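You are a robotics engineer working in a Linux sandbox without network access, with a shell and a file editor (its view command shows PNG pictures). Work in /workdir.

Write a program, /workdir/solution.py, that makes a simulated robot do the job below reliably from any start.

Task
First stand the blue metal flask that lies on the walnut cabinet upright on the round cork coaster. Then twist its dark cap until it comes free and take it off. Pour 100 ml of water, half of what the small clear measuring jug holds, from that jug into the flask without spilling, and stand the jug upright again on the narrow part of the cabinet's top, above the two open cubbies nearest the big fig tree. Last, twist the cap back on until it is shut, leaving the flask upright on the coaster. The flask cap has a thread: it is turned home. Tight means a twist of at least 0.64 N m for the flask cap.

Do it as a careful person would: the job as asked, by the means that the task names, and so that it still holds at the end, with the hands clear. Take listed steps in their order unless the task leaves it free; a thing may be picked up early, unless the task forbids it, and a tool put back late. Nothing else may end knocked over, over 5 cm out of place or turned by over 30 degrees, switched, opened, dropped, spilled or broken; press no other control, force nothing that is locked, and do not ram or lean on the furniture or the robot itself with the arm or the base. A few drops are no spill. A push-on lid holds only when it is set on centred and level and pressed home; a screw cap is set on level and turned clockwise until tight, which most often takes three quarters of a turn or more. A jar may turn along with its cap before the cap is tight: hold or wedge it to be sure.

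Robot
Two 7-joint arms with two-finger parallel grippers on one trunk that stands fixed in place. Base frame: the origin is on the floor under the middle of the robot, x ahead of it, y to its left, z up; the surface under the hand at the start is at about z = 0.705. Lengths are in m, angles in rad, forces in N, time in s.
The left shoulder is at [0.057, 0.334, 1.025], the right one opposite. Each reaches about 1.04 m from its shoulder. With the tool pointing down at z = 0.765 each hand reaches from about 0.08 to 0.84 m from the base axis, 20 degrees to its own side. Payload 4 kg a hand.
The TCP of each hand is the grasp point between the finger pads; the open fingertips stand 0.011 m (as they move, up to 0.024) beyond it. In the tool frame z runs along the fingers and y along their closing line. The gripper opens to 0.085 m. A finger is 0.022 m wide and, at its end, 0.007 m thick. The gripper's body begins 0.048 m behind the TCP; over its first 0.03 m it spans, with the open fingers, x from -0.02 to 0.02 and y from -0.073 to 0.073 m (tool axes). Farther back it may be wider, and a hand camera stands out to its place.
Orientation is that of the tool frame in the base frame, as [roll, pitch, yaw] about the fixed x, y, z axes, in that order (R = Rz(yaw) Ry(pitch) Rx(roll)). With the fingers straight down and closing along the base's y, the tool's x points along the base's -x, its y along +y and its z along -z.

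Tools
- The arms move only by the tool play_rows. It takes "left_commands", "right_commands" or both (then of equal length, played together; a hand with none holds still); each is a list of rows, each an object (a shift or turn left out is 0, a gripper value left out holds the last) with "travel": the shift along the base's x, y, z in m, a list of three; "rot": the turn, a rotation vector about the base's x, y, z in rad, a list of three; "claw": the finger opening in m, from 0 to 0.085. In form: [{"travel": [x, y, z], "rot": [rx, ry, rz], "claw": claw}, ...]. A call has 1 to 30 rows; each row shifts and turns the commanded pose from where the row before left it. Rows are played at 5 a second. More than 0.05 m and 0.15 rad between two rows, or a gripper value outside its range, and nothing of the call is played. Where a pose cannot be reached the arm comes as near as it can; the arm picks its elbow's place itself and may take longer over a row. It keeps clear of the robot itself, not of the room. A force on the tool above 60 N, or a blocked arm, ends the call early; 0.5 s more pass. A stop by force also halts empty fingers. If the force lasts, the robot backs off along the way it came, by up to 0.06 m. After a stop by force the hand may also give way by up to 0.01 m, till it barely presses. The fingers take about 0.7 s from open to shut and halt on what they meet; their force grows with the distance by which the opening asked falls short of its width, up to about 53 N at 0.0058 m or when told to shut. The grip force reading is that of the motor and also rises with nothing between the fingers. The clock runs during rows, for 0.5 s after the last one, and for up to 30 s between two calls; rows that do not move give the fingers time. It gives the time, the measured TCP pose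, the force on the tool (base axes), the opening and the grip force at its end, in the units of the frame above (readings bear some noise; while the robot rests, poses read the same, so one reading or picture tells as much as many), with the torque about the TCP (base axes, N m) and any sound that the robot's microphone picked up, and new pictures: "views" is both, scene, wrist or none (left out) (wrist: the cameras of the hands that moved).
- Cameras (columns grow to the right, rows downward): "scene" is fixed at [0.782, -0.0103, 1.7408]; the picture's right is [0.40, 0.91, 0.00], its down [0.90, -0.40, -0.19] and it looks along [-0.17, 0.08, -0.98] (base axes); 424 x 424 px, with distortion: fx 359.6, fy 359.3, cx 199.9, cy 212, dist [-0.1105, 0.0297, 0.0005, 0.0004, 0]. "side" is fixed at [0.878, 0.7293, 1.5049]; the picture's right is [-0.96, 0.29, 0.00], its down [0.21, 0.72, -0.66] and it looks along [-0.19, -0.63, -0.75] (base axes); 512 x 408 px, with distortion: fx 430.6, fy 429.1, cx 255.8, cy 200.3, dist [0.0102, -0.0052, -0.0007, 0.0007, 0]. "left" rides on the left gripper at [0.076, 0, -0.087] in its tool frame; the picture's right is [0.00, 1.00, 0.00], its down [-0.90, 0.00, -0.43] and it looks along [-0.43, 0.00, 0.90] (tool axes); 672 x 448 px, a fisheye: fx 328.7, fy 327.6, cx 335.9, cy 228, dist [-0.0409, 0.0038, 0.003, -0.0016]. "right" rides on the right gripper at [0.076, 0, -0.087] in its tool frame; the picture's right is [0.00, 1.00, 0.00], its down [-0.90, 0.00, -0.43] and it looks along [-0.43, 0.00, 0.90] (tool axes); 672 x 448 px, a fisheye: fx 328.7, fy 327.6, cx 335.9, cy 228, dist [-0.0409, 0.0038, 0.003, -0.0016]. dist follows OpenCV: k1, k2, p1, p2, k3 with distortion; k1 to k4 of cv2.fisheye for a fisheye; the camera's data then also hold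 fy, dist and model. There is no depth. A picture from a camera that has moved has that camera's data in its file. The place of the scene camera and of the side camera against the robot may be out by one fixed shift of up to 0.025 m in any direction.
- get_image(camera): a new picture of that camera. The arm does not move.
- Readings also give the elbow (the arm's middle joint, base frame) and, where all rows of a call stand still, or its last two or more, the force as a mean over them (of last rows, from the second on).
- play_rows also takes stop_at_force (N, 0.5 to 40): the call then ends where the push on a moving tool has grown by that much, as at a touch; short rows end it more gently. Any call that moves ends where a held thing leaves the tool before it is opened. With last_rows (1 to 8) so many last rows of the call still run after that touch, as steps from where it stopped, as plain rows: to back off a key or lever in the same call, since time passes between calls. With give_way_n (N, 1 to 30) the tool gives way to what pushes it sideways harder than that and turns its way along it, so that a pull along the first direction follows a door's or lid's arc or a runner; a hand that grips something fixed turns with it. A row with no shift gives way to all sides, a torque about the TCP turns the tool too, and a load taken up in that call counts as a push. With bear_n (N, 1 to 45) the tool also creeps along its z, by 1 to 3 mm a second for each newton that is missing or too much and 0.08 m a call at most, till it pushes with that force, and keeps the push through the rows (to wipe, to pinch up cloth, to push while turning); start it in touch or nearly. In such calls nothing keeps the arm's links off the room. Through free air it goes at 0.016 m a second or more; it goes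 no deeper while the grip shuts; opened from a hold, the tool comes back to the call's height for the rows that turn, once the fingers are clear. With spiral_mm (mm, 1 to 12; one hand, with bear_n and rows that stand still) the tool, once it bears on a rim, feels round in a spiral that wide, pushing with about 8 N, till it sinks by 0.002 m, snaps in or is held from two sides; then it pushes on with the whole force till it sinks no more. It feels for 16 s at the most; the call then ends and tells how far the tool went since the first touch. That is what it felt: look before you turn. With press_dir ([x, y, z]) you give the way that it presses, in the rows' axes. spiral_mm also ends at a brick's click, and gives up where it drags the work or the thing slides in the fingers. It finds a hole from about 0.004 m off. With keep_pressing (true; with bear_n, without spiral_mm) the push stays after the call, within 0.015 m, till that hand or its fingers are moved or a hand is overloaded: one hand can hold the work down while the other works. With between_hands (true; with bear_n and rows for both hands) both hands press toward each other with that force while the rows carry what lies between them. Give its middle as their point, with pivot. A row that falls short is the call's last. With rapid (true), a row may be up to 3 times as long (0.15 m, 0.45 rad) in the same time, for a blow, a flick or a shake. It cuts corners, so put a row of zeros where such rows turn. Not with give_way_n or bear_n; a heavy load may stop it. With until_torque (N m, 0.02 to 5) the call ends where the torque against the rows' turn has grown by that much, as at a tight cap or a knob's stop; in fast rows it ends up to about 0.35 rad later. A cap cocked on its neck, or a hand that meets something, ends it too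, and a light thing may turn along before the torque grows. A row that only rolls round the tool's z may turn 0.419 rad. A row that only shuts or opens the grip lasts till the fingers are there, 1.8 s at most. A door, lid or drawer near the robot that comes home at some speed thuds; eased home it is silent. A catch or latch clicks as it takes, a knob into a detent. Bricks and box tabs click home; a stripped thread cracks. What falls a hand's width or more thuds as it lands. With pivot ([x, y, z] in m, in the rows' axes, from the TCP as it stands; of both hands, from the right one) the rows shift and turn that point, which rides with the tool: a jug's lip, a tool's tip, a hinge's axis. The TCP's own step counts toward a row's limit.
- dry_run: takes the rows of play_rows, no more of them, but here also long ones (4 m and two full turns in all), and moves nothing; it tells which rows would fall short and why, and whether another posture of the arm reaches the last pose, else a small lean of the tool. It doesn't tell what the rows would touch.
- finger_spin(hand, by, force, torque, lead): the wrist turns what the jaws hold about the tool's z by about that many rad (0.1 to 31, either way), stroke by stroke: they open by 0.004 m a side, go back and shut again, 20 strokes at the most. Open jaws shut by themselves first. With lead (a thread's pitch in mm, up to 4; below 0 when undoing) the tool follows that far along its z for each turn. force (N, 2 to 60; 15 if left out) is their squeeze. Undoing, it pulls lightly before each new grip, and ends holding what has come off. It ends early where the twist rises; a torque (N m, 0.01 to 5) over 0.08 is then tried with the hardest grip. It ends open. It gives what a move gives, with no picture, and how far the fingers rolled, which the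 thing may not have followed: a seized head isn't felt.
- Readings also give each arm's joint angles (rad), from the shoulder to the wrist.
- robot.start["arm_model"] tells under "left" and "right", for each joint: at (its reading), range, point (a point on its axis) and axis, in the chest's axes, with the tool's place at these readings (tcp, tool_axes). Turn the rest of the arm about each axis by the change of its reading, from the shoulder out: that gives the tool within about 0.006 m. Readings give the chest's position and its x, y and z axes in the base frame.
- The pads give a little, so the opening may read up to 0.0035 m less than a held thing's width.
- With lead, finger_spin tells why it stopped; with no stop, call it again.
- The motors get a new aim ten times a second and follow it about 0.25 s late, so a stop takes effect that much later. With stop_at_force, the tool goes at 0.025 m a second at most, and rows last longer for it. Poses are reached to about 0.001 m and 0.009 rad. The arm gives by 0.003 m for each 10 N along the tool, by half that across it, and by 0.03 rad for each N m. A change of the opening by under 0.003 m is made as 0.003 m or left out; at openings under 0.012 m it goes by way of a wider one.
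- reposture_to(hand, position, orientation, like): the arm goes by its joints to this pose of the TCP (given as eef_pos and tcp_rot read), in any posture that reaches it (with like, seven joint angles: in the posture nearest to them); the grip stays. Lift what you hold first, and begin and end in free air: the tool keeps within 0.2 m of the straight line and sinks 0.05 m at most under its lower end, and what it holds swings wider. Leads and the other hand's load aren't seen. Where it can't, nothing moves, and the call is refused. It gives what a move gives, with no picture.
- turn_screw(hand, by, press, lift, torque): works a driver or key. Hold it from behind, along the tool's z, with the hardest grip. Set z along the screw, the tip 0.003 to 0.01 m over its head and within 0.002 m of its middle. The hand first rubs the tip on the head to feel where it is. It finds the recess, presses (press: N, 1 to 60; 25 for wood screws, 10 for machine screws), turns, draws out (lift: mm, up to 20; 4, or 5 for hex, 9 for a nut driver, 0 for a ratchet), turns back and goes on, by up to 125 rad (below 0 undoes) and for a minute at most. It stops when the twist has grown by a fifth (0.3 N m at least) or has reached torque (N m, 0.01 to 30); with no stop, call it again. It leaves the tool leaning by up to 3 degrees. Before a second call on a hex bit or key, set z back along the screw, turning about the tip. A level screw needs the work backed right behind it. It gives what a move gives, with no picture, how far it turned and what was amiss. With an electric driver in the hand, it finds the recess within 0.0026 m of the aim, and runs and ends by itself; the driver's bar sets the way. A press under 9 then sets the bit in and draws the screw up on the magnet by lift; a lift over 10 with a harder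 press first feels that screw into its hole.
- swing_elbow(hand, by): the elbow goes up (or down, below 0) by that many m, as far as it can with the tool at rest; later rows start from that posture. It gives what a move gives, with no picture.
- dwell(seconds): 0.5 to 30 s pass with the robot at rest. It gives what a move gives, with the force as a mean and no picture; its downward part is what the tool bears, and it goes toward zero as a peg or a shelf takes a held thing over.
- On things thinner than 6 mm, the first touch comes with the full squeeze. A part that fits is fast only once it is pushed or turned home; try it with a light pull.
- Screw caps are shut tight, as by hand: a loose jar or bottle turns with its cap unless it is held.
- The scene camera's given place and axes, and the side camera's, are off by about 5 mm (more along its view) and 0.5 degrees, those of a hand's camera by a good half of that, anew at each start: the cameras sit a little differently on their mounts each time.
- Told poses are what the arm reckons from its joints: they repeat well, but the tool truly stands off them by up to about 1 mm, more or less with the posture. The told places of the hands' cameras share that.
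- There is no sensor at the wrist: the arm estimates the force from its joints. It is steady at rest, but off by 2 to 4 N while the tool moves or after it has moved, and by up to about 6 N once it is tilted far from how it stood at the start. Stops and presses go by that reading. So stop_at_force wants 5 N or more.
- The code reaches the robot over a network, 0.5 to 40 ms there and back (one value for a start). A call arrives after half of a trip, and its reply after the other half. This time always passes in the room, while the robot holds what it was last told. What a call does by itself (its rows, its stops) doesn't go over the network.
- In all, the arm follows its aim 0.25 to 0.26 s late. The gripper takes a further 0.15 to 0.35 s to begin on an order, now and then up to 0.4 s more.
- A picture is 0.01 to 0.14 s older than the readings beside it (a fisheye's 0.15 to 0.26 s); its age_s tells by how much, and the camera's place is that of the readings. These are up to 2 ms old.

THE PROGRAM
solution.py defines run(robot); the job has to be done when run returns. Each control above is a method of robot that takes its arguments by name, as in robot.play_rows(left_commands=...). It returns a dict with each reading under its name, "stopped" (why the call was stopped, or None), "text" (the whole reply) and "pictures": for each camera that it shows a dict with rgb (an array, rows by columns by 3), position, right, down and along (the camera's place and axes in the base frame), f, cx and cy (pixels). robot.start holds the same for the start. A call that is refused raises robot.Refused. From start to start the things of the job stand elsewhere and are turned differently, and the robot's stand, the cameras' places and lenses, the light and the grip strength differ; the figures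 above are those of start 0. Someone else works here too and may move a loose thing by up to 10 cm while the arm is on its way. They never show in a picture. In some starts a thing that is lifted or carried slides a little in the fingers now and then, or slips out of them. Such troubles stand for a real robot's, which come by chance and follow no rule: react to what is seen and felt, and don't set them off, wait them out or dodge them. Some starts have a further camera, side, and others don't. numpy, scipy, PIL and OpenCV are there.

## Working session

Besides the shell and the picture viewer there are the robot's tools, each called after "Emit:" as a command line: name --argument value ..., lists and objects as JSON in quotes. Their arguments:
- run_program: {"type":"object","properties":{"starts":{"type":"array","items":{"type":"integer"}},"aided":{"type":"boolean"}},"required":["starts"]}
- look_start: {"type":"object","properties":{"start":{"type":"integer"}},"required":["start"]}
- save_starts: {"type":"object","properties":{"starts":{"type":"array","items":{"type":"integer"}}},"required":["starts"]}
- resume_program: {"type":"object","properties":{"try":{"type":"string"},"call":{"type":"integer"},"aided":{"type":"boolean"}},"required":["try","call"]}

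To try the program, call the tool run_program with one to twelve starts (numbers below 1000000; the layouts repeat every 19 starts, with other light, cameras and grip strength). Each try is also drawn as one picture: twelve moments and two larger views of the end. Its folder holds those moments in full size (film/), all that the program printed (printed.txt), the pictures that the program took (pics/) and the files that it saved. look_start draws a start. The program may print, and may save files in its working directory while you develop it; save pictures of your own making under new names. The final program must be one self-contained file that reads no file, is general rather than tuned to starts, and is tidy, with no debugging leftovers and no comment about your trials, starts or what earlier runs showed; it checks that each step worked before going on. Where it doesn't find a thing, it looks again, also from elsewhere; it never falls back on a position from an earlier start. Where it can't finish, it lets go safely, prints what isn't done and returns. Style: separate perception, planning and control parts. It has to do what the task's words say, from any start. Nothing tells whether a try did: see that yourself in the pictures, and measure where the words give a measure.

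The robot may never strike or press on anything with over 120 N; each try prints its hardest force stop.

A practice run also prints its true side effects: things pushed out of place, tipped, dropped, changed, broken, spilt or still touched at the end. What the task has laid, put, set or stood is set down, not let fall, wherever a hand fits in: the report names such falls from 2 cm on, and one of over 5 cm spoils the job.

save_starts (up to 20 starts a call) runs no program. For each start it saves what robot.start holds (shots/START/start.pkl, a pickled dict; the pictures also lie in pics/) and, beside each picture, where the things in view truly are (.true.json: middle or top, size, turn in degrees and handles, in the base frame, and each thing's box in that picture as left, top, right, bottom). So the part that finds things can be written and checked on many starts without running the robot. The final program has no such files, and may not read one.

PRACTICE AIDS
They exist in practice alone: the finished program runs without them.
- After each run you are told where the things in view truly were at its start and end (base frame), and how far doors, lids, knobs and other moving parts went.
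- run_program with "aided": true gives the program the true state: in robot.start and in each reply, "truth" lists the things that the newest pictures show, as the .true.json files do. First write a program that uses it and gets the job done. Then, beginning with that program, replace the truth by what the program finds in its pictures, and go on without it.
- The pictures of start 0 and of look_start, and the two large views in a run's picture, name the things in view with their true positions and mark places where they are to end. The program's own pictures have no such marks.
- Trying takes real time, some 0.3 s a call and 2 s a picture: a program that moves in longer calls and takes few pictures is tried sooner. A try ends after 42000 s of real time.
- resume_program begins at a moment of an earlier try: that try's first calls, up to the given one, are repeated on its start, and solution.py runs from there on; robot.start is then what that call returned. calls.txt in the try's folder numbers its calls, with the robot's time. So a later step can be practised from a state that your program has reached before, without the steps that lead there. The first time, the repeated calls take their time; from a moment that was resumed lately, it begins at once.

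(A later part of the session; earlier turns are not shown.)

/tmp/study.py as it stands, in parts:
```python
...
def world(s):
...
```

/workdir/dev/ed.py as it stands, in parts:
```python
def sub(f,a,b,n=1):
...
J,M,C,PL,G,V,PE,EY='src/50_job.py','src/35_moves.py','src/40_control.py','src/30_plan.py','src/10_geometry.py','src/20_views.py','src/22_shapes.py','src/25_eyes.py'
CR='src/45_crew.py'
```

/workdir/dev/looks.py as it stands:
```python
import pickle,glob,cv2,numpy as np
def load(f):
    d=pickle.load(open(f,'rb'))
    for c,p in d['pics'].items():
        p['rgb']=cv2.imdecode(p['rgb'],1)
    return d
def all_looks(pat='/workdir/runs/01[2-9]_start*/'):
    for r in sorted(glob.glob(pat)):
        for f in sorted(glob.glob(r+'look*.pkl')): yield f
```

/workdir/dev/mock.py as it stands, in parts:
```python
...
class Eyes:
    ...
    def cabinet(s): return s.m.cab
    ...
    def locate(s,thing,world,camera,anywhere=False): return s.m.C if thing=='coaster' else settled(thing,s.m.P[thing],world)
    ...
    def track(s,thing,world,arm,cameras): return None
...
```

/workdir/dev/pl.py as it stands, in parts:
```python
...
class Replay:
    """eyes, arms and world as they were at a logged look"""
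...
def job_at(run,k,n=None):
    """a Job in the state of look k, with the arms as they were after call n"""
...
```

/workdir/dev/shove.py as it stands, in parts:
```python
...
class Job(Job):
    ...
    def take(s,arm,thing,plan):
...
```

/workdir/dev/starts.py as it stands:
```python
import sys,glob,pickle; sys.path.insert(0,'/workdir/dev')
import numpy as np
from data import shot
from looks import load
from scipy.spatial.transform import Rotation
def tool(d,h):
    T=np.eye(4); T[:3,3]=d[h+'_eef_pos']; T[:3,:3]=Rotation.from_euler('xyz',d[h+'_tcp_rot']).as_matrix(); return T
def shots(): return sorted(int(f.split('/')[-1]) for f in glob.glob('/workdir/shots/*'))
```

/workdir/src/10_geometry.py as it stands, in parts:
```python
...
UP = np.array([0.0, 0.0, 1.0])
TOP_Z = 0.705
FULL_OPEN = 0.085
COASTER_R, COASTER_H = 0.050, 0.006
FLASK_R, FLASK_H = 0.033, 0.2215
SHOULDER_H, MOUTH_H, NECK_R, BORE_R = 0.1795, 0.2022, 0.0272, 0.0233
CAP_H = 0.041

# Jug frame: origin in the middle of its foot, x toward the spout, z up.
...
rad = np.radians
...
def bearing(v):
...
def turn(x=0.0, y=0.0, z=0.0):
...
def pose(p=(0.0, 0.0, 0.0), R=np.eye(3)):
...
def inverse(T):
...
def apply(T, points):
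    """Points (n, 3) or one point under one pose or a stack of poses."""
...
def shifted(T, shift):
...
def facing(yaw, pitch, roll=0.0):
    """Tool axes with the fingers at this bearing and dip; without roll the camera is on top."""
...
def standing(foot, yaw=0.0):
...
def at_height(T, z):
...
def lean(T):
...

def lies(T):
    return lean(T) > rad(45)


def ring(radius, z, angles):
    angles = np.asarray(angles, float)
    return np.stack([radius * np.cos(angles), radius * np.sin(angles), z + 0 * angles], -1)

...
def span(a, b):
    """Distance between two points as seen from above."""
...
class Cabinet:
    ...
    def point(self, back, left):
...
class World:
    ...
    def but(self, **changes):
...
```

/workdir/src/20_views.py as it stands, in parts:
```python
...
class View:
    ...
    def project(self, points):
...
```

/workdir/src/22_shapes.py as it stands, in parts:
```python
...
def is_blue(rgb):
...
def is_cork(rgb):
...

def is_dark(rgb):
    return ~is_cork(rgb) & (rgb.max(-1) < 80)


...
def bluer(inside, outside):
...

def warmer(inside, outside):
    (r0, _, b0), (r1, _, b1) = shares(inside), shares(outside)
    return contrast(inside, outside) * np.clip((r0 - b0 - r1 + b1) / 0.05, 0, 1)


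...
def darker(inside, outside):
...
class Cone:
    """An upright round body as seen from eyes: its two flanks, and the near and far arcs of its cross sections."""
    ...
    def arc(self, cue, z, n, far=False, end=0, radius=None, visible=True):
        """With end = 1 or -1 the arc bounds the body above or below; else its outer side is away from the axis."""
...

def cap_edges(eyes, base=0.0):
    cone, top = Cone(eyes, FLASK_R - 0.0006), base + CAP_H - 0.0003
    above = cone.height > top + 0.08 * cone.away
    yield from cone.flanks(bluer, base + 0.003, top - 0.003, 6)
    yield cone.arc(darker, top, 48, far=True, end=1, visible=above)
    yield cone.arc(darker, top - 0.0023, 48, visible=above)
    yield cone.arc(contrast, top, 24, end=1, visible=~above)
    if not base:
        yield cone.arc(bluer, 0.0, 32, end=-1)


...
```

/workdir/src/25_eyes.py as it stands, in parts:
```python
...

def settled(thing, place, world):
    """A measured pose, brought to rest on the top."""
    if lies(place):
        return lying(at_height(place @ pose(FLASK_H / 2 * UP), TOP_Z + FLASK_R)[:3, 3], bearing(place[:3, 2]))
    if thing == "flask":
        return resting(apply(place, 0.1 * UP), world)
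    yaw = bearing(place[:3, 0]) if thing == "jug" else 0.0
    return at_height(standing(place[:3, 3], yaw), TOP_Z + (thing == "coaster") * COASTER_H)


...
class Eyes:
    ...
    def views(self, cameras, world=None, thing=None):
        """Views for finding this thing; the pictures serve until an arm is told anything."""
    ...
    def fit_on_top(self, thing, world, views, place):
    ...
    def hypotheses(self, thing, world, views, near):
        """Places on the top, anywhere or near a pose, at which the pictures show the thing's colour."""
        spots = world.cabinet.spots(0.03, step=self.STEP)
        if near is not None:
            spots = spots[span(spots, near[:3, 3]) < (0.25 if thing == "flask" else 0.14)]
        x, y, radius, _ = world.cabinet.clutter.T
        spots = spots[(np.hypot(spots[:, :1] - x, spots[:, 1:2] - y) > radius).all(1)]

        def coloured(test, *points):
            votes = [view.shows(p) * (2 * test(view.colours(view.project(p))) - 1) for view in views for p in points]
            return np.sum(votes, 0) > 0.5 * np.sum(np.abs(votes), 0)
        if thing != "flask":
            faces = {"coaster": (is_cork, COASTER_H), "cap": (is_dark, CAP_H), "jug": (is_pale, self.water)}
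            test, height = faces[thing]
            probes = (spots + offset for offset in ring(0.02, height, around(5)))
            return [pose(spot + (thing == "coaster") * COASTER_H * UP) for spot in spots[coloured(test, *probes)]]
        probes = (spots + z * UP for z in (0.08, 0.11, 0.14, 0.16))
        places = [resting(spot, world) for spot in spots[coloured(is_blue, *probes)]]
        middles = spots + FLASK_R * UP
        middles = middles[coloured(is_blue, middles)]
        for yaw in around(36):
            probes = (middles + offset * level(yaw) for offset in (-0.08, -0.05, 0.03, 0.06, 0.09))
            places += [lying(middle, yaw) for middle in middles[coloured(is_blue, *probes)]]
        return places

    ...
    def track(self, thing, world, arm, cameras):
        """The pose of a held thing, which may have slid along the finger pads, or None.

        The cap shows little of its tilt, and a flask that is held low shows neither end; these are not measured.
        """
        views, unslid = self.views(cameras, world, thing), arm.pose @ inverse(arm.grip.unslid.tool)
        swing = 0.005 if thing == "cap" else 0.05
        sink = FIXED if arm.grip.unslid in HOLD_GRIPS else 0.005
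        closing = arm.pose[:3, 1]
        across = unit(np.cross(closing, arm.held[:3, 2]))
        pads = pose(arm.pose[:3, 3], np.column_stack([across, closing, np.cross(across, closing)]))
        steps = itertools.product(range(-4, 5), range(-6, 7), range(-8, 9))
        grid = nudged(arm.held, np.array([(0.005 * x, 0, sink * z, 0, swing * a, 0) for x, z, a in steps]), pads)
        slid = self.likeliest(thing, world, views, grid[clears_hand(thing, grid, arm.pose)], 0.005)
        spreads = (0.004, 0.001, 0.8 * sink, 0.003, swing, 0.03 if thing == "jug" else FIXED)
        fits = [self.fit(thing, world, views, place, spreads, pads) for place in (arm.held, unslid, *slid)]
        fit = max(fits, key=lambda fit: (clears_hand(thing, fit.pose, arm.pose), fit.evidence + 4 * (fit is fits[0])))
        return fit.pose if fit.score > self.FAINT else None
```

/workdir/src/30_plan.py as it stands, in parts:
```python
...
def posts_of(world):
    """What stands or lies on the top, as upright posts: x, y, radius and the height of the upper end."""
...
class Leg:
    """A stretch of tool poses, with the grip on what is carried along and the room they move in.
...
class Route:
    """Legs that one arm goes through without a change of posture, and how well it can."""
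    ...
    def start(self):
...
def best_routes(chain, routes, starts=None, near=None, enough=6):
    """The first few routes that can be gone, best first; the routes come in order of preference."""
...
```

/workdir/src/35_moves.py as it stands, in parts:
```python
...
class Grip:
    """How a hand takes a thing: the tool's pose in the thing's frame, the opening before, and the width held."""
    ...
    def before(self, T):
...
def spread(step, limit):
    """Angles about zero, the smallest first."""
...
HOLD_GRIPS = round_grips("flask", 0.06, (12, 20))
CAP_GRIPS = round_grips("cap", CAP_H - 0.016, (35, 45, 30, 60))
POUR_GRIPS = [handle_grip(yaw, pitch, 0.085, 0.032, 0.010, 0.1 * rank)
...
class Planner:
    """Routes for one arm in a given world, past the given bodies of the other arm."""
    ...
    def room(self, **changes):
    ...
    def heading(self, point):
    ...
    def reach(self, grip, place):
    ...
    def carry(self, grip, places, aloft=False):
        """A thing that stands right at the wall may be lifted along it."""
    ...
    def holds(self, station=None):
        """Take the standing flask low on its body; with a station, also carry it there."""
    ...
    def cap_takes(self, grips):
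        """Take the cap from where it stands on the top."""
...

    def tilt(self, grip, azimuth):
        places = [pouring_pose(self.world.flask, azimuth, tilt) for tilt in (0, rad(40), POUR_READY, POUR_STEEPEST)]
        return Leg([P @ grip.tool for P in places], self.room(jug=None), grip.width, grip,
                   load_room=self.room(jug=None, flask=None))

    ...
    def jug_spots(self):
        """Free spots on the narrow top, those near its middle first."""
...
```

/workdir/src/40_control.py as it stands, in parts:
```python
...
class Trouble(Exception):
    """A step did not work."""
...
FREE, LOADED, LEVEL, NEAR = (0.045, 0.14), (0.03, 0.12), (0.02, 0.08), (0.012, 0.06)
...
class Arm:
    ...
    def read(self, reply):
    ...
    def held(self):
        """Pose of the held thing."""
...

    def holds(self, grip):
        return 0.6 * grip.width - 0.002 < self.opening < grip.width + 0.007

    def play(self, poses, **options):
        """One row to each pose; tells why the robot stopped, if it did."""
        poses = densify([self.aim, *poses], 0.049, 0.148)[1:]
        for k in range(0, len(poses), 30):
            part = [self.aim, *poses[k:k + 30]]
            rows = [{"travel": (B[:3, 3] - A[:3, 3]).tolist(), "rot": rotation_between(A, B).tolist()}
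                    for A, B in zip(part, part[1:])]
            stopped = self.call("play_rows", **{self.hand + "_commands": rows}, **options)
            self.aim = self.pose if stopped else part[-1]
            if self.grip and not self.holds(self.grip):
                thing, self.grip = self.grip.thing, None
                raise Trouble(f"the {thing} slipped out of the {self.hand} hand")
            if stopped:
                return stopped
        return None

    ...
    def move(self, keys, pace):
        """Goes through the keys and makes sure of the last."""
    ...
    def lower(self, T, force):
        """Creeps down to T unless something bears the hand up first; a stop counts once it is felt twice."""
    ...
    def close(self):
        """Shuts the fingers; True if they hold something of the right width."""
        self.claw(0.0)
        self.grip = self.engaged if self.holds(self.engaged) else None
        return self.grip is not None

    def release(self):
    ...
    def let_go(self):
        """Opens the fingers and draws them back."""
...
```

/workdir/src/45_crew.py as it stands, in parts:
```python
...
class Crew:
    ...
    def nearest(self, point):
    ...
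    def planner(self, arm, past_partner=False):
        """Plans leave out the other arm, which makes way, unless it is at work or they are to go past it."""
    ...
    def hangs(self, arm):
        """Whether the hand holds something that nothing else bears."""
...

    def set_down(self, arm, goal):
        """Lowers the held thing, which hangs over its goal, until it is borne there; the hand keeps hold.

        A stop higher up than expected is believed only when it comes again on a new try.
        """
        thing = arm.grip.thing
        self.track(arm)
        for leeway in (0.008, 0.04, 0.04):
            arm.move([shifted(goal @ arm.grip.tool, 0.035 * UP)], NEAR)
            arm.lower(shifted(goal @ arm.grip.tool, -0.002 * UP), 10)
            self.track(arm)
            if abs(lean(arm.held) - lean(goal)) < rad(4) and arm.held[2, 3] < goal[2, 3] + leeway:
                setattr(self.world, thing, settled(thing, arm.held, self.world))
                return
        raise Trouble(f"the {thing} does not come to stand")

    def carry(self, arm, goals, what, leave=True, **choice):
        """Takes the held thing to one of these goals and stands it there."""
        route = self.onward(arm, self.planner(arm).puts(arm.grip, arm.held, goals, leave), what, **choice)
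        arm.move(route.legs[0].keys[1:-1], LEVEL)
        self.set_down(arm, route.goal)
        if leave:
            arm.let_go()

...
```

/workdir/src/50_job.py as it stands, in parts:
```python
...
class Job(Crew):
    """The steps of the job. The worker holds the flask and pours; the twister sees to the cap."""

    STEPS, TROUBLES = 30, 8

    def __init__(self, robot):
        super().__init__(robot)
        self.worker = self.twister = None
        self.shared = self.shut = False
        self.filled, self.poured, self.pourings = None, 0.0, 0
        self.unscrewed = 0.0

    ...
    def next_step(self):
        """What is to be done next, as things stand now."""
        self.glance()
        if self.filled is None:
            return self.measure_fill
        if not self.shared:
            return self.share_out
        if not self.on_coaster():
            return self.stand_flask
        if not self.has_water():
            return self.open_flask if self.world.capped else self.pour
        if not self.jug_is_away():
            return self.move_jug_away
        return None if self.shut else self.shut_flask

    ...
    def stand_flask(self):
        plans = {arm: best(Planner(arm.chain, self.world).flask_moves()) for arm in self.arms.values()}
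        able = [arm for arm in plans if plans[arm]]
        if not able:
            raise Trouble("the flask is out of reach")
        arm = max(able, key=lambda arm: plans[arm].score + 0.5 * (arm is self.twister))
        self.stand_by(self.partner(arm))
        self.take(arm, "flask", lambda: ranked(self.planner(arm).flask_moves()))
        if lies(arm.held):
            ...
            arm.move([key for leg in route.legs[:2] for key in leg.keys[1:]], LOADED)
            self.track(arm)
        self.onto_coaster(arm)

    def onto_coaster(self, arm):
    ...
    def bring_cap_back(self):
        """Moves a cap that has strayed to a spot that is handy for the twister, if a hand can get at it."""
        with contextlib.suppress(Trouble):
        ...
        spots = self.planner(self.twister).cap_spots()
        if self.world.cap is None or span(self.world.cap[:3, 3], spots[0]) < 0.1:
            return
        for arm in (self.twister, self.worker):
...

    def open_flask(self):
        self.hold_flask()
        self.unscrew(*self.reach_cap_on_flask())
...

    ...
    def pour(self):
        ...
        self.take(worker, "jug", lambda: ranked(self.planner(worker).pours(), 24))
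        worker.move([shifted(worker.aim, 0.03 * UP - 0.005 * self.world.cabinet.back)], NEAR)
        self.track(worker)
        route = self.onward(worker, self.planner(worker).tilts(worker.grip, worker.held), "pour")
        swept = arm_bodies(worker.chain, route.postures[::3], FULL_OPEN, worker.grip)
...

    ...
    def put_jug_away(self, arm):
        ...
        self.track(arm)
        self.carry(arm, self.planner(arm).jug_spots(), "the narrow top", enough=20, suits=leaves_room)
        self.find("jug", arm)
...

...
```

```bash
cd /workdir && ls runs/023_start42 | head -20; ls runs/023_start42/pics | tail -12; cat runs/023_start42/printed.txt | head -30 | cut -c1-600; cat dev/pl.py
```

```text
calls.txt
film
film.png
log.txt
look000.pkl
look001.pkl
look002.pkl
look003.pkl
look004.pkl
look005.pkl
look006.pkl
look007.pkl
look008.pkl
look009.pkl
look010.pkl
look011.pkl
look012.pkl
look013.pkl
look014.pkl
look015.pkl
404_right.json
404_right.png
407_left.json
407_left.png
410_right.json
410_right.png
411_left.json
411_left.png
412_scene.json
412_scene.png
417_right.json
417_right.png
FAKE slip jug at 0.044 Trouble: the jug slipped out of the right hand. FAKE shove coaster [-0.048 -0.022  0.   ] FAKE shove flask [ 0.009 -0.04   0.   ] Trouble: the cap slipped out of the left hand. FAKE slip cap at 0.032 Trouble: the cap slipped out of the left hand. FAKE slip jug at 0.019 Trouble: the jug slipped out of the right hand. FAKE slip cap at 0.041 Trouble: the cap slipped out of the left hand. Trouble: the cap slipped out of the left hand. Trouble: the left arm was stopped (left hand): the held thing left the tool; the commanded pose is now the measured one. Trouble: the left han
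"""loads the program's parts for offline work"""
import sys,glob,os; sys.path.insert(0,'/workdir/dev')
for f in sorted(glob.glob('/workdir/src/[0-9]*.py')): exec(compile(open(f).read(),f,'exec'))
from starts import tool,shots
from data import shot
from looks import load,all_looks
from sheet import sheet
import time,pickle
np.set_printoptions(precision=4,suppress=True,linewidth=220)
def told(p): return pose(p['position'],Rotation.from_matrix(np.array([p['right'],p['down'],p['along']]).T).as_matrix())
def unproject(v,uv):
    uv=np.asarray(uv,float); xy=(uv-v.centre)/v.focal; rd=np.linalg.norm(xy,axis=-1); th=rd.copy()
    for _ in range(15): th=rd/np.polyval([*v.dist[::-1],1],th**2)
    return np.concatenate([xy*(np.sin(th)/rd)[...,None],np.cos(th)[...,None]],-1)@v.place[:3,:3].T
def draw(view,shape,T,k=1,box=None,img=None,col=(255,255,0),ticks=False):
    o=Outline(view,shape,T[None]); 
    im=cv2.resize(np.clip(view.rgb,0,255).astype(np.uint8),None,fx=k,fy=k,interpolation=cv2.INTER_CUBIC) if img is None else img
    r=np.tanh(o.responses(np.array([-.5,0,.5]),1.5)[0].max(-1))
    for p,n,s,q in zip(o.pixels[0],o.normals[0],o.shown[0],r):
        if not np.isfinite(p).all(): continue
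        c=tuple(int(x) for x in np.rint((p+.5)*k-.5))
        cv2.circle(im,c,0 if k<2 else 1,(col if q>0.5 else (255,0,0)) if s else (0,0,255),-1)
        if ticks: cv2.line(im,c,tuple(int(x) for x in c+n*5),(255,0,255))
    if box:
        P=o.pixels[0]*k; c=(P.min(0)+P.max(0))/2; x0,y0=np.clip(c-np.array(box)/2,0,np.maximum(np.array(im.shape[1::-1])-box,0)).astype(int); im=im[y0:y0+box[1],x0:x0+box[0]]
    return im
MOUNT=pose(CAMERA_AT,np.column_stack([[0,1,0],np.cross(CAMERA_ALONG,[0,1,0]),CAMERA_ALONG]))
import functools
def mount_of(p):
    f=Fit([View(p,MOUNT)],lambda x:(finger_edges,nudged(np.eye(4),x,MOUNT)),[.002,.002,.0035]+[.004]*3)
    return inverse(f.pose)@MOUNT
@functools.cache
def mounts(run):
    d=load(run+'/look000.pkl'); return {h:mount_of(d['pics'][h]) for h in HANDS}
def hview(f,h,d=None):
    d=d or load(f); return View(d['pics'][h],d['arms'][h]['pose']@mounts(os.path.dirname(f))[h])
_src=open('/workdir/dev/aided.py').read(); exec(_src[_src.index('NAMES='):_src.index('class Spy')]); exec(_src[_src.index('def true_pose'):_src.index('class Eyes')])
def ortho(v,T,ex,ey,o,w,h,res,gain=2.2,step=0.01):
    a=np.arange(w[0],w[1],res); b=np.arange(h[1],h[0],-res)
    P=np.asarray(o,float)+a[None,:,None]*np.asarray(ex)+b[:,None,None]*np.asarray(ey)
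    im=np.clip(v.colours(v.project(P@T[:3,:3].T+T[:3,3]))*gain,0,255).astype(np.uint8).copy()
    for x in np.arange(np.ceil(w[0]/step)*step,w[1],step):
        i=int(round((x-w[0])/res))
        if round(x*1000)%20==0: cv2.putText(im,'%d'%round(x*1000),(i-10,im.shape[0]-4),0,0.35,(255,255,0))
        for y in np.arange(np.ceil(h[0]/step)*step,h[1],step):
            j=int(round((h[1]-y)/res)); cv2.circle(im,(i,j),0,(255,255,0),-1)
            if x<w[0]+step: cv2.putText(im,'%d'%round(y*1000),(2,j+3),0,0.35,(255,255,0))
    return im
class Replay:
    """eyes, arms and world as they were at a logged look"""
    def __init__(s,run,k):
        s.d=d=load('%s/look%03d.pkl'%(run,k)); d0=load(run+'/look000.pkl'); s.start=dict(d0['start'],pictures=d0['pics']); s.arms={}
        s.arms.update({h:Arm(s,h,s.arms) for h in HANDS}); s.eyes=e=Eyes.__new__(Eyes); e.robot,e.arms,e.water,e.scene,e.mounts,e.taken_at=s,s.arms,d['water'],d['scene'],d['mounts'],0
        e.pictures=dict(d['pics']) if k else d0['pics']; s.T=d['truth']; s.cam=d['hand']
        for h,a in s.arms.items():
            x=d['arms'][h]; a.pose,a.q,a.opening=x['pose'],x['q'],x['opening']; a.grip=x['grip'] and Grip(x['grip'][0],x['grip'][1],0.08,0.06)
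        if d['world']: s.world=World(Cabinet(standing(d['world']['cabinet'][0],bearing(d['world']['cabinet'][1])))); s.world.__dict__.update({k:v for k,v in d['world'].items() if k!='cabinet'})
def job_at(run,k,n=None):
    """a Job in the state of look k, with the arms as they were after call n"""
    import re
    r=Replay(run,k); j=Job.__new__(Job); j.arms,j.eyes,j.world=r.arms,r.eyes,r.world
    f=run+'/log.txt' if os.path.exists(run+'/log.txt') else run+'/printed.txt'
    for m in re.finditer(r'#(\d+) t\S+ \w+ (\w) n.*? o([\d.]+) .*? q(\[.*?\])',open(f).read()):
        if n and int(m[1])<=n:
            a=j.arms['left' if m[2]=='l' else 'right']; a.q=np.array(eval(m[4])); a.pose=a.chain.forward(a.q[None])[0][0]; a.opening=float(m[3])
    for a in j.arms.values(): a.aim=a.pose
    return j
```

```bash
cd /workdir && cat > dev/t_flip.py <<'E'
exec(open('/workdir/dev/pl.py').read())
run='runs/023_start42'; ims=[]
for k in (146,150,154,155,156):
    r=Replay(run,k); T=r.T['flask cap']; print(k,r.cam,T)
    v=r.eyes.views([r.cam],r.world,'cap')[0]
    c=v.project(np.array([T['centre']]))[0]; x,y=c.astype(int); w=70 if r.cam!='scene' else 30
    im=np.pad(np.clip(v.rgb*1.8,0,255).astype(np.uint8),((400,400),(400,400),(0,0)))[y-w+400:y+w+400,x-w+400:x+w+400]
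    if im.size: ims.append(cv2.resize(im,(400,400),interpolation=cv2.INTER_CUBIC))
from PIL import Image; Image.fromarray(np.hstack(ims)).save('v/flip.png')
E
python3 dev/t_flip.py
```

```text
146 left {'name': 'flask cap', 'centre': [0.788, 0.186, 0.725], 'size': [0.066, 0.066, 0.041], 'yaw': -42.0, 'tilt': 180, 'foot_top_z': [0.705, 0.746]}
150 left {'name': 'flask cap', 'centre': [0.788, 0.186, 0.725], 'size': [0.066, 0.066, 0.041], 'yaw': -42.0, 'tilt': 180, 'foot_top_z': [0.705, 0.746]}
154 left {'name': 'flask cap', 'centre': [0.788, 0.186, 0.725], 'size': [0.066, 0.066, 0.041], 'yaw': -42.0, 'tilt': 180, 'foot_top_z': [0.705, 0.746]}
155 right {'name': 'flask cap', 'centre': [0.788, 0.186, 0.725], 'size': [0.066, 0.066, 0.041], 'yaw': -42.0, 'tilt': 180, 'foot_top_z': [0.705, 0.746]}
156 scene {'name': 'flask cap', 'centre': [0.788, 0.186, 0.725], 'size': [0.066, 0.066, 0.041], 'yaw': -42.0, 'tilt': 180, 'foot_top_z': [0.705, 0.746]}
```

View /workdir/v/flip.png

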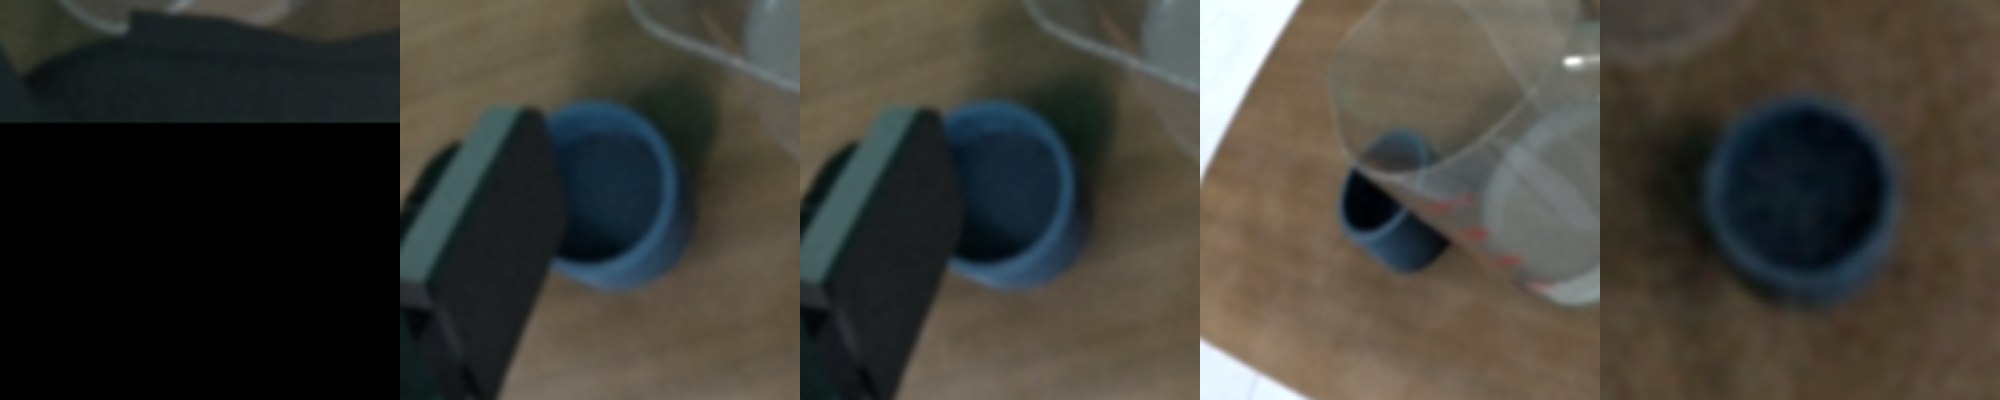

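```bash
cd /workdir && cat > dev/t_flip.py <<'E'
exec(open('/workdir/dev/pl.py').read())
run='runs/023_start42'; ims=[]
for k in (56,57,120,126,145):
    r=Replay(run,k); T=r.T['flask cap']; print(k,r.cam,T)
    v=r.eyes.views([r.cam],r.world,'cap')[0]
    c=v.project(np.array([T['centre']]))[0]; x,y=c.astype(int); w=80 if r.cam!='scene' else 30
    im=np.pad(np.clip(v.rgb*1.8,0,255).astype(np.uint8),((400,400),(400,400),(0,0)))[y-w+400:y+w+400,x-w+400:x+w+400]
    if im.size: ims.append(cv2.resize(im,(320,320),interpolation=cv2.INTER_CUBIC))
from PIL import Image; Image.fromarray(np.hstack(ims)).save('v/flip.png')
E
python3 dev/t_flip.py; cat src/20_views.py
```

```text
56 left {'name': 'flask cap', 'centre': [0.792, -0.06, 0.725], 'size': [0.066, 0.066, 0.041], 'yaw': -31.0, 'tilt': 0, 'foot_top_z': [0.705, 0.746]}
57 left {'name': 'flask cap', 'centre': [0.792, -0.06, 0.725], 'size': [0.066, 0.066, 0.041], 'yaw': -31.0, 'tilt': 0, 'foot_top_z': [0.705, 0.746]}
120 scene {'name': 'flask cap', 'centre': [0.747, 0.295, 0.725], 'size': [0.066, 0.066, 0.041], 'yaw': -7.0, 'tilt': 0, 'foot_top_z': [0.705, 0.746]}
126 left {'name': 'flask cap', 'centre': [0.747, 0.295, 0.725], 'size': [0.066, 0.066, 0.041], 'yaw': -7.0, 'tilt': 0, 'foot_top_z': [0.705, 0.746]}
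145 left {'name': 'flask cap', 'centre': [0.746, 0.297, 0.725], 'size': [0.066, 0.066, 0.041], 'yaw': 1.0, 'tilt': 0, 'foot_top_z': [0.705, 0.746]}
# ----------------------------------------------------------------------------------------------
# Perception: pictures, and fitting the outline of a known shape to them
# ----------------------------------------------------------------------------------------------

class View:
    """A picture, the pose of its camera, and balls that may hide things from it."""

    def __init__(self, picture, place, blocks=np.zeros((0, 4)), shrink=1):
        self.place = place
        self.blocks = blocks[np.linalg.norm(blocks[:, :3] - place[:3, 3], axis=1) > blocks[:, 3] + 0.01]
        self.focal, self.centre = np.array([[picture["f"], picture["fy"]], [picture["cx"], picture["cy"]]]) / shrink
        self.dist, self.fisheye = picture["dist"], picture["model"] == "fisheye"
        smooth = cv2.GaussianBlur(np.asarray(picture["rgb"], np.float32), (0, 0), 0.8 * shrink)
        self.rgb = smooth[::shrink, ::shrink].copy()

    def project(self, points):
        x, y, z = np.moveaxis((points - self.place[:3, 3]) @ self.place[:3, :3], -1, 0)
        k = self.dist
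        if self.fisheye:
            r = np.hypot(x, y) + 1e-12
            angle = np.minimum(np.arctan2(r, z), 1.5)
            scale = angle * np.polyval([*k[::-1], 1], angle ** 2) / r
            u, v = x * scale, y * scale
        else:
            a, b = np.clip([x, y] / np.maximum(z, 1e-6), -1.2, 1.2)
            r2 = a * a + b * b
            scale = np.polyval([k[4], k[1], k[0], 1], r2) + 2 * (k[2] * b + k[3] * a)
            u, v = a * scale + k[3] * r2, b * scale + k[2] * r2
        return np.stack([u, v], -1) * self.focal + self.centre

    def colours(self, pixels):
        flat = np.asarray(pixels, np.float32).reshape(-1, 2)
        rows = np.resize(flat, (len(flat) // 512 + 1, 512, 2))
        found = cv2.remap(self.rgb, rows, None, cv2.INTER_LINEAR, borderMode=cv2.BORDER_REPLICATE)
        return found.reshape(-1, 3)[:len(flat)].reshape(*pixels.shape[:-1], 3)

    def shows(self, points):
        """Whether points lie within the picture with nothing before them."""
        pixels = self.project(points)
        shown = ((pixels > 3) & (pixels < np.array(self.rgb.shape[1::-1]) - 4)).all(-1)
        if self.fisheye:
            shown &= np.linalg.norm(pixels - self.centre, axis=-1) < 1.02 * self.focal[0]
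        rays, centres = points - self.place[:3, 3], self.blocks[:, :3] - self.place[:3, 3]
        along = unit(rays) @ centres.T
        before = (along > 0) & (along < np.linalg.norm(rays, axis=-1)[..., None])
        return shown & ~(before & ((centres ** 2).sum(1) - along ** 2 < self.blocks[:, 3] ** 2)).any(-1)


class Edge:
    """Points of an edge with its direction and its outer side there, and the change of colour that marks it."""

    def __init__(self, cue, points, along, out, visible=True):
        self.cue, self.visible = cue, visible
        self.points, self.along, self.out = np.broadcast_arrays(points, along, out)

    def moved(self, T):
        turned = T[:3, :3].T
        return Edge(self.cue, apply(T, self.points), self.along @ turned, self.out @ turned, self.visible)


class Outline:
    """The edges of a shape as one view shows them, for a stack of poses."""

    def __init__(self, view, shape, poses):
        self.view, turned = view, np.swapaxes(poses[:, :3, :3], 1, 2)
        edges = list(shape((turned @ (view.place[:3, 3] - poses[:, :3, 3])[..., None])[..., 0]))
        counts = [edge.points.shape[-2] for edge in edges]
        self.cues = [(edge.cue, slice(end - n, end)) for edge, n, end in zip(edges, counts, np.cumsum(counts))]
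        points, along, out = (np.concatenate([getattr(edge, name) @ turned for edge in edges], 1)
                              for name in ("points", "along", "out"))
        points += poses[:, None, :3, 3]
        self.pixels = view.project(points)
        along, out = (view.project(points + 1e-3 * unit(d)) - self.pixels for d in (along, out))
        normals = unit(along[..., ::-1] * [1, -1] + 1e-9)
        self.normals = np.where((normals * out).sum(-1, keepdims=True) < 0, -normals, normals)
        visible = [np.broadcast_to(edge.visible, (len(poses), n)) for edge, n in zip(edges, counts)]
        self.shown = view.shows(points) & np.concatenate(visible, 1)

    def responses(self, offsets, width, poses=slice(None)):
        """How much the picture looks like each point's edge, at these offsets (px) across it."""
        pixels, normals = self.pixels[poses, :, None], self.normals[poses, :, None]
        inside, outside = (self.view.colours(pixels + normals * (offsets + d)[:, None]) for d in (-width, width))
        return np.concatenate([cue(inside[:, part], outside[:, part]) for cue, part in self.cues], 1)


class Fit:
    """Seeks the parameters under which a shape's edges lie on those of the pictures.

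    model maps a stack of parameters to the shape and its poses; spreads tell how far each may be off.
    """

    WIDTH, STEP = 1.5, 0.5

    def __init__(self, views, model, spreads, searches=(1.0, 0.3)):
        self.views, self.model, self.spreads = views, model, np.array(spreads, float)
        self.x, self.random = np.zeros(len(spreads)), np.random.default_rng(0)
        for scale in searches:
            self.search(scale)
        for _ in range(3):
            self.polish()
        self.values = self.x * self.spreads
        self.pose = model(self.values[None])[1][0]

    def measure(self, scale):
        """Offsets across the edges, the responses there, and how the parameters move each point across its edge."""
        shape, poses = self.model((self.x + np.vstack([0 * self.x, 0.02 * np.eye(len(self.x))])) * self.spreads)
        outlines = [Outline(view, shape, poses) for view in self.views]
        moves = [((o.pixels[1:] - o.pixels[0]) * o.normals[0]).sum(-1).T[o.shown[0]] for o in outlines]
        slopes = np.concatenate(moves) / 0.02
        reach = int(np.clip(2.5 * scale * np.linalg.norm(slopes, axis=1).max(initial=0), 3, 90))
        offsets = np.arange(-reach, reach + self.STEP, self.STEP)
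        responses = [o.responses(offsets, self.WIDTH, slice(1))[0, o.shown[0]] for o in outlines]
        return offsets, np.concatenate(responses), slopes

    def search(self, scale):
        """Tries many changes of the parameters on ever sharper responses, and keeps the best."""
        offsets, responses, slopes = self.measure(scale)
        seeds, rows = np.zeros((1, len(self.x))), np.arange(len(slopes))
        if not len(rows):
            return
        for spread in scale * np.array([1, 0.4, 0.16, 0.06]):
            blur = 0.25 * spread * np.median(np.linalg.norm(slopes, axis=1)) / self.STEP
            wide = ndimage.maximum_filter1d(np.tanh(responses), int(2 * blur) | 1, axis=1)
            wide = ndimage.gaussian_filter1d(wide, max(blur, 1.0), axis=1, mode="constant")
            changes = spread * self.random.normal(size=(1500, len(self.x)))
            tries = np.vstack([seeds, np.resize(seeds, changes.shape) + changes])
            columns = np.clip(np.rint((tries @ slopes.T - offsets[0]) / self.STEP).astype(int), 0, len(offsets) - 1)
            scores = wide[rows, columns].mean(1) - 0.004 * ((self.x + tries) ** 2).sum(1)
            seeds = tries[np.argsort(-scores)[:25]]
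        self.x = self.x + seeds[0]

    def polish(self):
        """Least squares on the edges found close by; also rates the fit."""
        offsets, responses, slopes = self.measure(0.0)
        step = np.zeros(len(self.x))
        for _ in range(4):
            near = responses * np.exp(-0.5 * ((offsets - (slopes @ step)[:, None]) / 2.0) ** 2)
            strength = near.max(1, initial=0)
            at_peak = np.abs(offsets - offsets[near.argmax(1), None]) < 1.6
            peak = np.maximum(responses - 0.6 * strength[:, None], 0) * at_peak
            found = peak @ offsets / (peak.sum(1) + 1e-9)
            support = np.tanh(strength) / (1 + ((found - slopes @ step) / 1.2) ** 4)
            weights = support ** 2 / 1.5 ** 2
            normal = slopes.T @ (weights[:, None] * slopes) + np.eye(len(step))
            step = np.linalg.solve(normal, slopes.T @ (weights * found) - self.x)
        self.x = self.x + step
        self.count, self.score, self.evidence = len(support), support.sum() / (len(support) + 10), (support - 0.3).sum()
        self.errors = np.sqrt(np.diag(np.linalg.inv(normal))) * self.spreads


def nudged(T, values, centre=None):
    """A stack of poses: T shifted and turned by each row of six values, along and about the axes of centre."""
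    centre = T if centre is None else centre
    moves = np.tile(np.eye(4), (len(values), 1, 1))
    moves[:, :3, 3], moves[:, :3, :3] = values[:, :3], Rotation.from_rotvec(values[:, 3:6]).as_matrix()
    return centre @ moves @ inverse(centre) @ T


def rise(inside, outside):
    """Step of each colour across an edge, against the brightness about it."""
    brightness = ndimage.uniform_filter1d((inside + outside).mean(-1, keepdims=True), 25, axis=-2) / 2
    return (inside - outside) / (brightness + 10)


def contrast(inside, outside):
    return np.linalg.norm(rise(inside, outside), axis=-1) / 0.4
```

View /workdir/v/flip.png

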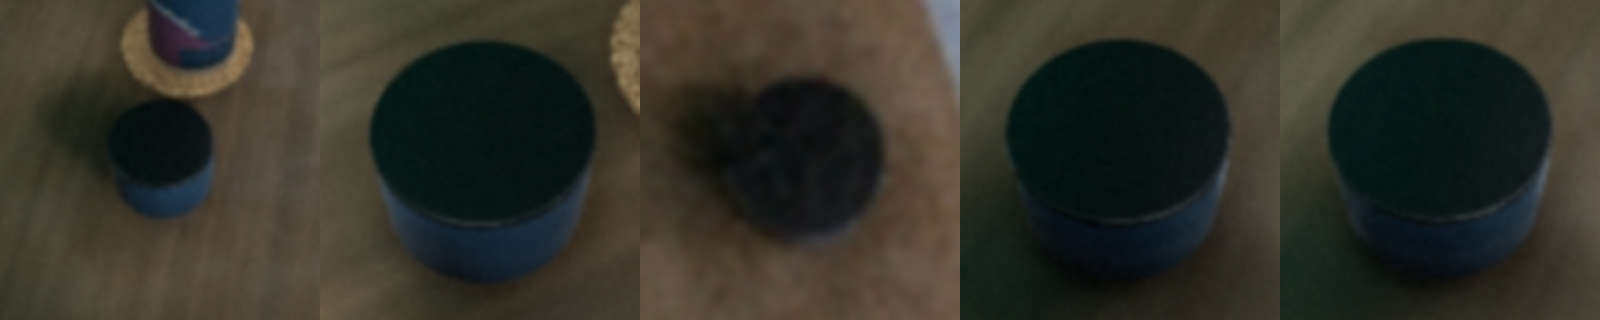

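```bash
cd /workdir && cp -r src src_bak11 && cat dev/ed.py && cat > /tmp/e1.py <<'E'
exec(open('/workdir/dev/ed.py').read())
SH='/workdir/src/22_shapes.py'
sub(G,'CAP_H = 0.041\n','CAP_H, CAP_BORE_R = 0.041, 0.0285\n')
sub(G,'''def lies(T):
    return lean(T) > rad(45)
''','''def lies(T):
    return rad(45) < lean(T) < rad(135)


def upturned(T):
    return T is not None and lean(T) >= rad(135)
''')
sub(SH,'''    return ~is_cork(rgb) & (rgb.max(-1) < 80)
''','''    return is_blue(rgb) | ~is_cork(rgb) & (rgb.max(-1) < 80)
''')
sub(SH,'def is_dark(rgb)','def is_dark_or_blue(rgb)')
sub(SH,'''def warmer(inside, outside):''','''def blue_inside(inside, outside):
    return bluer(inside, outside) * is_blue(inside)


def blue_outside(inside, outside):
    return darker(inside, outside) * is_blue(outside)


def warmer(inside, outside):''')
sub(SH,'''def cap_edges(eyes, base=0.0):
    cone, top = Cone(eyes, FLASK_R - 0.0006), base + CAP_H - 0.0003
    above = cone.height > top + 0.08 * cone.away
''','''def cap_edges(eyes, base=0.0):
    """Its top is black; its open end is a blue ring."""
    cone, top = Cone(eyes, FLASK_R - 0.0006), base + CAP_H - 0.0003
    above, below = cone.height > top + 0.08 * cone.away, cone.height < -0.3 * cone.away
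''')
sub(SH,'''        yield cone.arc(bluer, 0.0, 32, end=-1)
''','''        yield cone.arc(bluer, 0.0, 32, end=-1, visible=~below)
        yield cone.arc(blue_inside, 0.0, 48, far=True, end=-1, visible=below)
        yield cone.arc(blue_outside, 0.0, 48, radius=CAP_BORE_R, visible=below)
''')
sub(EY,'''def settled(thing, place, world):
    """A measured pose, brought to rest on the top."""
''','''def turned_over(cap):
    return cap @ pose(CAP_H * UP, turn(x=np.pi))


def settled(thing, place, world):
    """A measured pose, brought to rest on the top."""
    if upturned(place):
        return turned_over(at_height(pose(place[:3, 3]), TOP_Z))
''')
sub(EY,'''        x, y, radius, _ = world.cabinet.clutter.T
        spots = spots[(np.hypot(spots[:, :1] - x, spots[:, 1:2] - y) > radius).all(1)]
''','''        x, y, radius, _ = (posts_of(world.but(cap=None)) + (0, 0, 0.02, 0) if thing == "cap" else world.cabinet.clutter).T
        spots = spots[(np.hypot(spots[:, :1] - x, spots[:, 1:2] - y) > radius).all(1)]
''')
sub(EY,'"cap": (is_dark, CAP_H)','"cap": (is_dark_or_blue, CAP_H)')
sub(EY,'''            return [pose(spot + (thing == "coaster") * COASTER_H * UP) for spot in spots[coloured(test, *probes)]]
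''','''            places = [pose(spot + (thing == "coaster") * COASTER_H * UP) for spot in spots[coloured(test, *probes)]]
            return places + [turned_over(place) for place in places if thing == "cap"]
''')
sub(EY,'range(-4, 5), range(-6, 7), range(-8, 9)','range(-4, 5), range(-10, 6), range(-8, 9)')
E
python3 /tmp/e1.py && cat > dev/t_flip2.py <<'E'
exec(open('/workdir/dev/pl.py').read())
run='runs/023_start42'
for k in (154,155,156,159,56,57,120,126,145):
    r=Replay(run,k); T=r.T['flask cap']; r.world.cap=None
    P=r.eyes.locate('cap',r.world,r.cam); v=r.eyes.views([r.cam],r.world,'cap')
    U=standing([*T['centre'][:2],TOP_Z]); out=''
    for X in (U,turned_over(U)):
        f=r.eyes.fit_on_top('cap',r.world,v,X); out+=' | %.2f n%d e%.1f %s'%(f.score,f.count,f.evidence,np.round(1e3*(f.pose-X)[:2,3],1))
    print(k,r.cam,T['tilt'],None if P is None else (np.round(1e3*(P[:2,3]-T['centre'][:2]),1),upturned(P)),out)
E
python3 dev/t_flip2.py
```

```text
def sub(f,a,b,n=1):
    s=open('/workdir/'+f).read(); assert a in s,(f,a); open('/workdir/'+f,'w').write(s.replace(a,b) if n==0 else s.replace(a,b,n))
J,M,C,PL,G,V,PE,EY='src/50_job.py','src/35_moves.py','src/40_control.py','src/30_plan.py','src/10_geometry.py','src/20_views.py','src/22_shapes.py','src/25_eyes.py'
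CR='src/45_crew.py'Traceback (most recent call last):
  File "/tmp/e1.py", line 13, in <module>
    sub(SH,'''    return ~is_cork(rgb) & (rgb.max(-1) < 80)
    ~~~^^^^^^^^^^^^^^^^^^^^^^^^^^^^^^^^^^^^^^^^^^^^^^^^^^^^
    ''','''    return is_blue(rgb) | ~is_cork(rgb) & (rgb.max(-1) < 80)
    ^^^^^^^^^^^^^^^^^^^^^^^^^^^^^^^^^^^^^^^^^^^^^^^^^^^^^^^^^^^^^^^^^^^
    ''')
    ^^^^
  File "<string>", line 2, in sub
FileNotFoundError: [Errno 2] No such file or directory: '/workdir//workdir/src/22_shapes.py'
python3.13: can't open file '/workdir/dev/t_flip2.py': [Errno 2] No such file or directory
```

```bash
cd /workdir && cp src_bak11/*.py src/ && sed -i "s#^SH=.*#SH=PE#" /tmp/e1.py && python3 /tmp/e1.py && cat > dev/t_flip2.py <<'E'
exec(open('/workdir/dev/pl.py').read())
run='runs/023_start42'
for k in (154,155,156,159,56,57,120,126,145):
    r=Replay(run,k); T=r.T['flask cap']; r.world.cap=None
    P=r.eyes.locate('cap',r.world,r.cam); v=r.eyes.views([r.cam],r.world,'cap')
    U=standing([*T['centre'][:2],TOP_Z]); out=''
    for X in (U,turned_over(U)):
        f=r.eyes.fit_on_top('cap',r.world,v,X); out+=' | %.2f n%d e%.1f %s'%(f.score,f.count,f.evidence,np.round(1e3*(f.pose-X)[:2,3],1))
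    print(k,r.cam,T['tilt'],None if P is None else (np.round(1e3*(P[:2,3]-T['centre'][:2]),1),upturned(P)),out)
E
python3 dev/t_flip2.py
```

```text
154 left 180 (array([ 1.4, -0.3]), np.True_)  | 0.38 n51 e7.9 [2.9 4.7] | 0.66 n51 e24.9 [ 1.4 -0.3]
155 right 180 None  | 0.42 n75 e12.8 [ 0.4 -1.3] | 0.39 n71 e10.3 [-0.3  1.6]
156 scene 180 (array([3.5, 0. ]), np.True_)  | 0.45 n75 e15.4 [ 3.3 -4.5] | 0.60 n71 e27.2 [ 3.2 -0.1]
159 scene 180 (array([3.5, 0. ]), np.True_)  | 0.45 n75 e15.4 [ 3.3 -4.5] | 0.60 n71 e27.2 [ 3.2 -0.1]
56 left 0 (array([ 0.3, -2.2]), np.False_)  | 0.65 n75 e32.6 [ 0.3 -2.1] | 0.36 n71 e7.6 [-2.3  1.2]
57 left 0 (array([-0.5, -0.1]), np.False_)  | 0.68 n73 e34.7 [-0.5 -0.1] | 0.25 n69 e-1.1 [-5.1  3.2]
120 scene 0 (array([ 1.5, -1.6]), np.False_)  | 0.60 n75 e28.2 [ 1.5 -1.6] | 0.18 n71 e-6.7 [ 1.1 -2.4]
126 left 0 (array([ 1.2, -0.3]), np.False_)  | 0.54 n73 e22.8 [ 1.2 -0.3] | 0.20 n69 e-4.8 [-1.2  5.5]
145 left 0 (array([ 0.6, -0.8]), np.False_)  | 0.55 n73 e23.9 [ 0.5 -0.8] | 0.19 n69 e-5.9 [-3.7  4.1]
```

```bash
cd /workdir && cat > /tmp/e2.py <<'E'
exec(open('/workdir/dev/ed.py').read())
sub(EY,'''        x, y, radius, _ = (posts_of(world.but(cap=None)) + (0, 0, 0.02, 0) if thing == "cap" else world.cabinet.clutter).T
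''','''        taken = posts_of(world.but(cap=None)) + (0, 0, 0.02, 0) if thing == "cap" else world.cabinet.clutter
        x, y, radius, _ = taken.T
''')
sub(M,'CAP_H - 0.016, (35','CAP_H - 0.020, (35')
sub(M,'''    def tilt(self, grip, azimuth):
''','''    def tumbles(self):
        """Take the upturned cap about its middle, and swing the hand to and fro over it by a quarter turn."""
        cap = self.world.cap
        for yaw in self.heading(cap[:3, 3]) + spread(20, 180):
            A, B = (pose(apply(cap, CAP_H / 2 * UP), facing(yaw, rad(pitch))) for pitch in (35, 125))
            grip = Grip("cap", inverse(cap) @ A, FULL_OPEN, 2 * FLASK_R)
            swings = Leg([A, B, A, B, grip.before(B)], self.room(cap=None), FULL_OPEN)
            yield Route([self.reach(grip, cap), swings], grip=grip)

    def tilt(self, grip, azimuth):
''')
sub(C,'''    def holds(self, grip):
        return 0.6 * grip.width - 0.002 < self.opening < grip.width + 0.007
''','''    def misses(self, grip):
        """Whether the fingers have shut further than the thing would let them."""
        return self.opening < 0.6 * grip.width - 0.002
''')
sub(C,'if self.grip and not self.holds(self.grip):','if self.grip and self.misses(self.grip):')
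sub(C,'''        self.grip = self.engaged if self.holds(self.engaged) else None
        return self.grip is not None
''','''        holds = self.opening < self.engaged.width + 0.007 and not self.misses(self.engaged)
        self.grip = self.engaged if holds else None
        return holds
''')
sub(CR,'''    def set_down(self, arm, goal):
''','''    def lift(self, arm):
        """Raises the held thing off the top, a little away from the wall, and sees how it hangs."""
        if arm.held[2, 3] < TOP_Z + 0.02:
            arm.move([shifted(arm.aim, 0.03 * UP - 0.005 * self.world.cabinet.back)], NEAR)
        self.track(arm)

    def set_down(self, arm, goal):
''')
sub(CR,'''        """Takes the held thing to one of these goals and stands it there."""
''','''        """Takes the held thing to one of these goals and stands it there."""
        self.lift(arm)
''')
sub(CR,'''            thing = arm.grip.thing
            self.track(arm)
            spots = sorted''','''            thing = arm.grip.thing
            spots = sorted''')
sub(J,'''        worker.move([shifted(worker.aim, 0.03 * UP - 0.005 * self.world.cabinet.back)], NEAR)
        self.track(worker)
''','''        self.lift(worker)
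''')
sub(J,'''        self.track(arm)
        self.carry(arm, self.planner(arm).jug_spots()''','''        self.carry(arm, self.planner(arm).jug_spots()''')
sub(J,'''LOADED)
            self.track(arm)
        self.onto_coaster(arm)''','''LOADED)
        self.onto_coaster(arm)''')
sub(J,'STEPS, TROUBLES = 30, 8','STEPS, TROUBLES = 45, 12')
sub(J,'''        if not self.shared:
            return self.share_out
''','''        if upturned(self.world.cap):
            return self.right_cap
        if not self.shared:
            return self.share_out
''')
sub(J,'''        if self.world.cap is None or span(self.world.cap[:3, 3], spots[0]) < 0.1:
''','''        if self.world.cap is None or upturned(self.world.cap) or span(self.world.cap[:3, 3], spots[0]) < 0.1:
''')
sub(J,'''    def open_flask(self):
''','''    def right_cap(self):
        """Turns over a cap that has landed upside down: onto its side, and with a new grip onto its open end."""
        def routes(arm):
            return best_routes(arm.chain, self.planner(arm).tumbles(), near=arm.q)
        arm = next(filter(routes, self.nearest(self.world.cap[:3, 3])), self.twister)
        self.take(arm, "cap", lambda: routes(arm))
        leaning, tipped = arm.aim, arm.aim @ pose(R=turn(y=-np.pi / 2))

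        def tumble(height):
            arm.move([at_height(T, TOP_Z + 0.05) for T in (leaning, tipped)], NEAR)
            arm.lower(at_height(tipped, TOP_Z + height), 8)
        tumble(FLASK_R)
        arm.release()
        arm.move([at_height(leaning, TOP_Z + FLASK_R)], NEAR)
        if not arm.close():
            raise Trouble("the cap has rolled away")
        tumble(CAP_H / 2)
        arm.let_go()
        self.bring_cap_back()

    def open_flask(self):
''')
E
python3 /tmp/e2.py && python3 - <<'E'
exec(open('/workdir/dev/pl.py').read())
print(facing(0.3,rad(35))@turn(y=-np.pi/2)-facing(0.3,rad(125)))
r=job_at('runs/023_start42',156,370)
r.world.cap=turned_over(standing([0.788,0.186,TOP_Z]))
for h,a in r.arms.items():
    t=time.time(); R=best_routes(a.chain,r.planner(a).tumbles(),near=a.q); print(h,[(round(np.degrees(bearing(x.start[:3,2]))),round(x.score,2)) for x in R],time.time()-t)
# coverage over the top
for a in r.arms.values(): pass
cab=r.world.cabinet
for u in (0.14,0.07,0,-0.07,-0.14):
    row=''
    for v in np.arange(0.3,-0.5,-0.06):
        p=cab.point(u,v); r.world.cap=turned_over(standing(p))
        row+=' '+''.join(h[0] if best_routes(a.chain,r.planner(a).tumbles(),enough=1) else '.' for h,a in r.arms.items())+''.join(h[0].upper() if best_routes(a.chain,Planner(a.chain,r.world.but(cap=standing(p))).cap_takes(CAP_GRIPS),enough=1) else '.' for h,a in r.arms.items())
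    print(row)
E
```

```text
[[ 0. -0.  0.]
 [ 0.  0.  0.]
 [ 0.  0. -0.]]
left [] 0.004110097885131836
right [] 0.003672361373901367
 ..L. ..L. ..L. ..L. ..L. .... .... .... .... .... ...R ...R ...R ....
 ..L. ..L. ..L. ..L. ..L. .... .... .... .... .... .... ...R .... ....
 ..L. ..L. ..L. ..L. .... .... .... .... .... .... .... .... .... ....
 ..L. ..L. ..LR ..LR ..L. .... .... .... ...R .... .... .... ...R ...R
 ..L. ..LR ..LR ..LR ..LR ..LR ..LR ..LR ..LR ..LR ..LR ..LR ..LR ..LR
```

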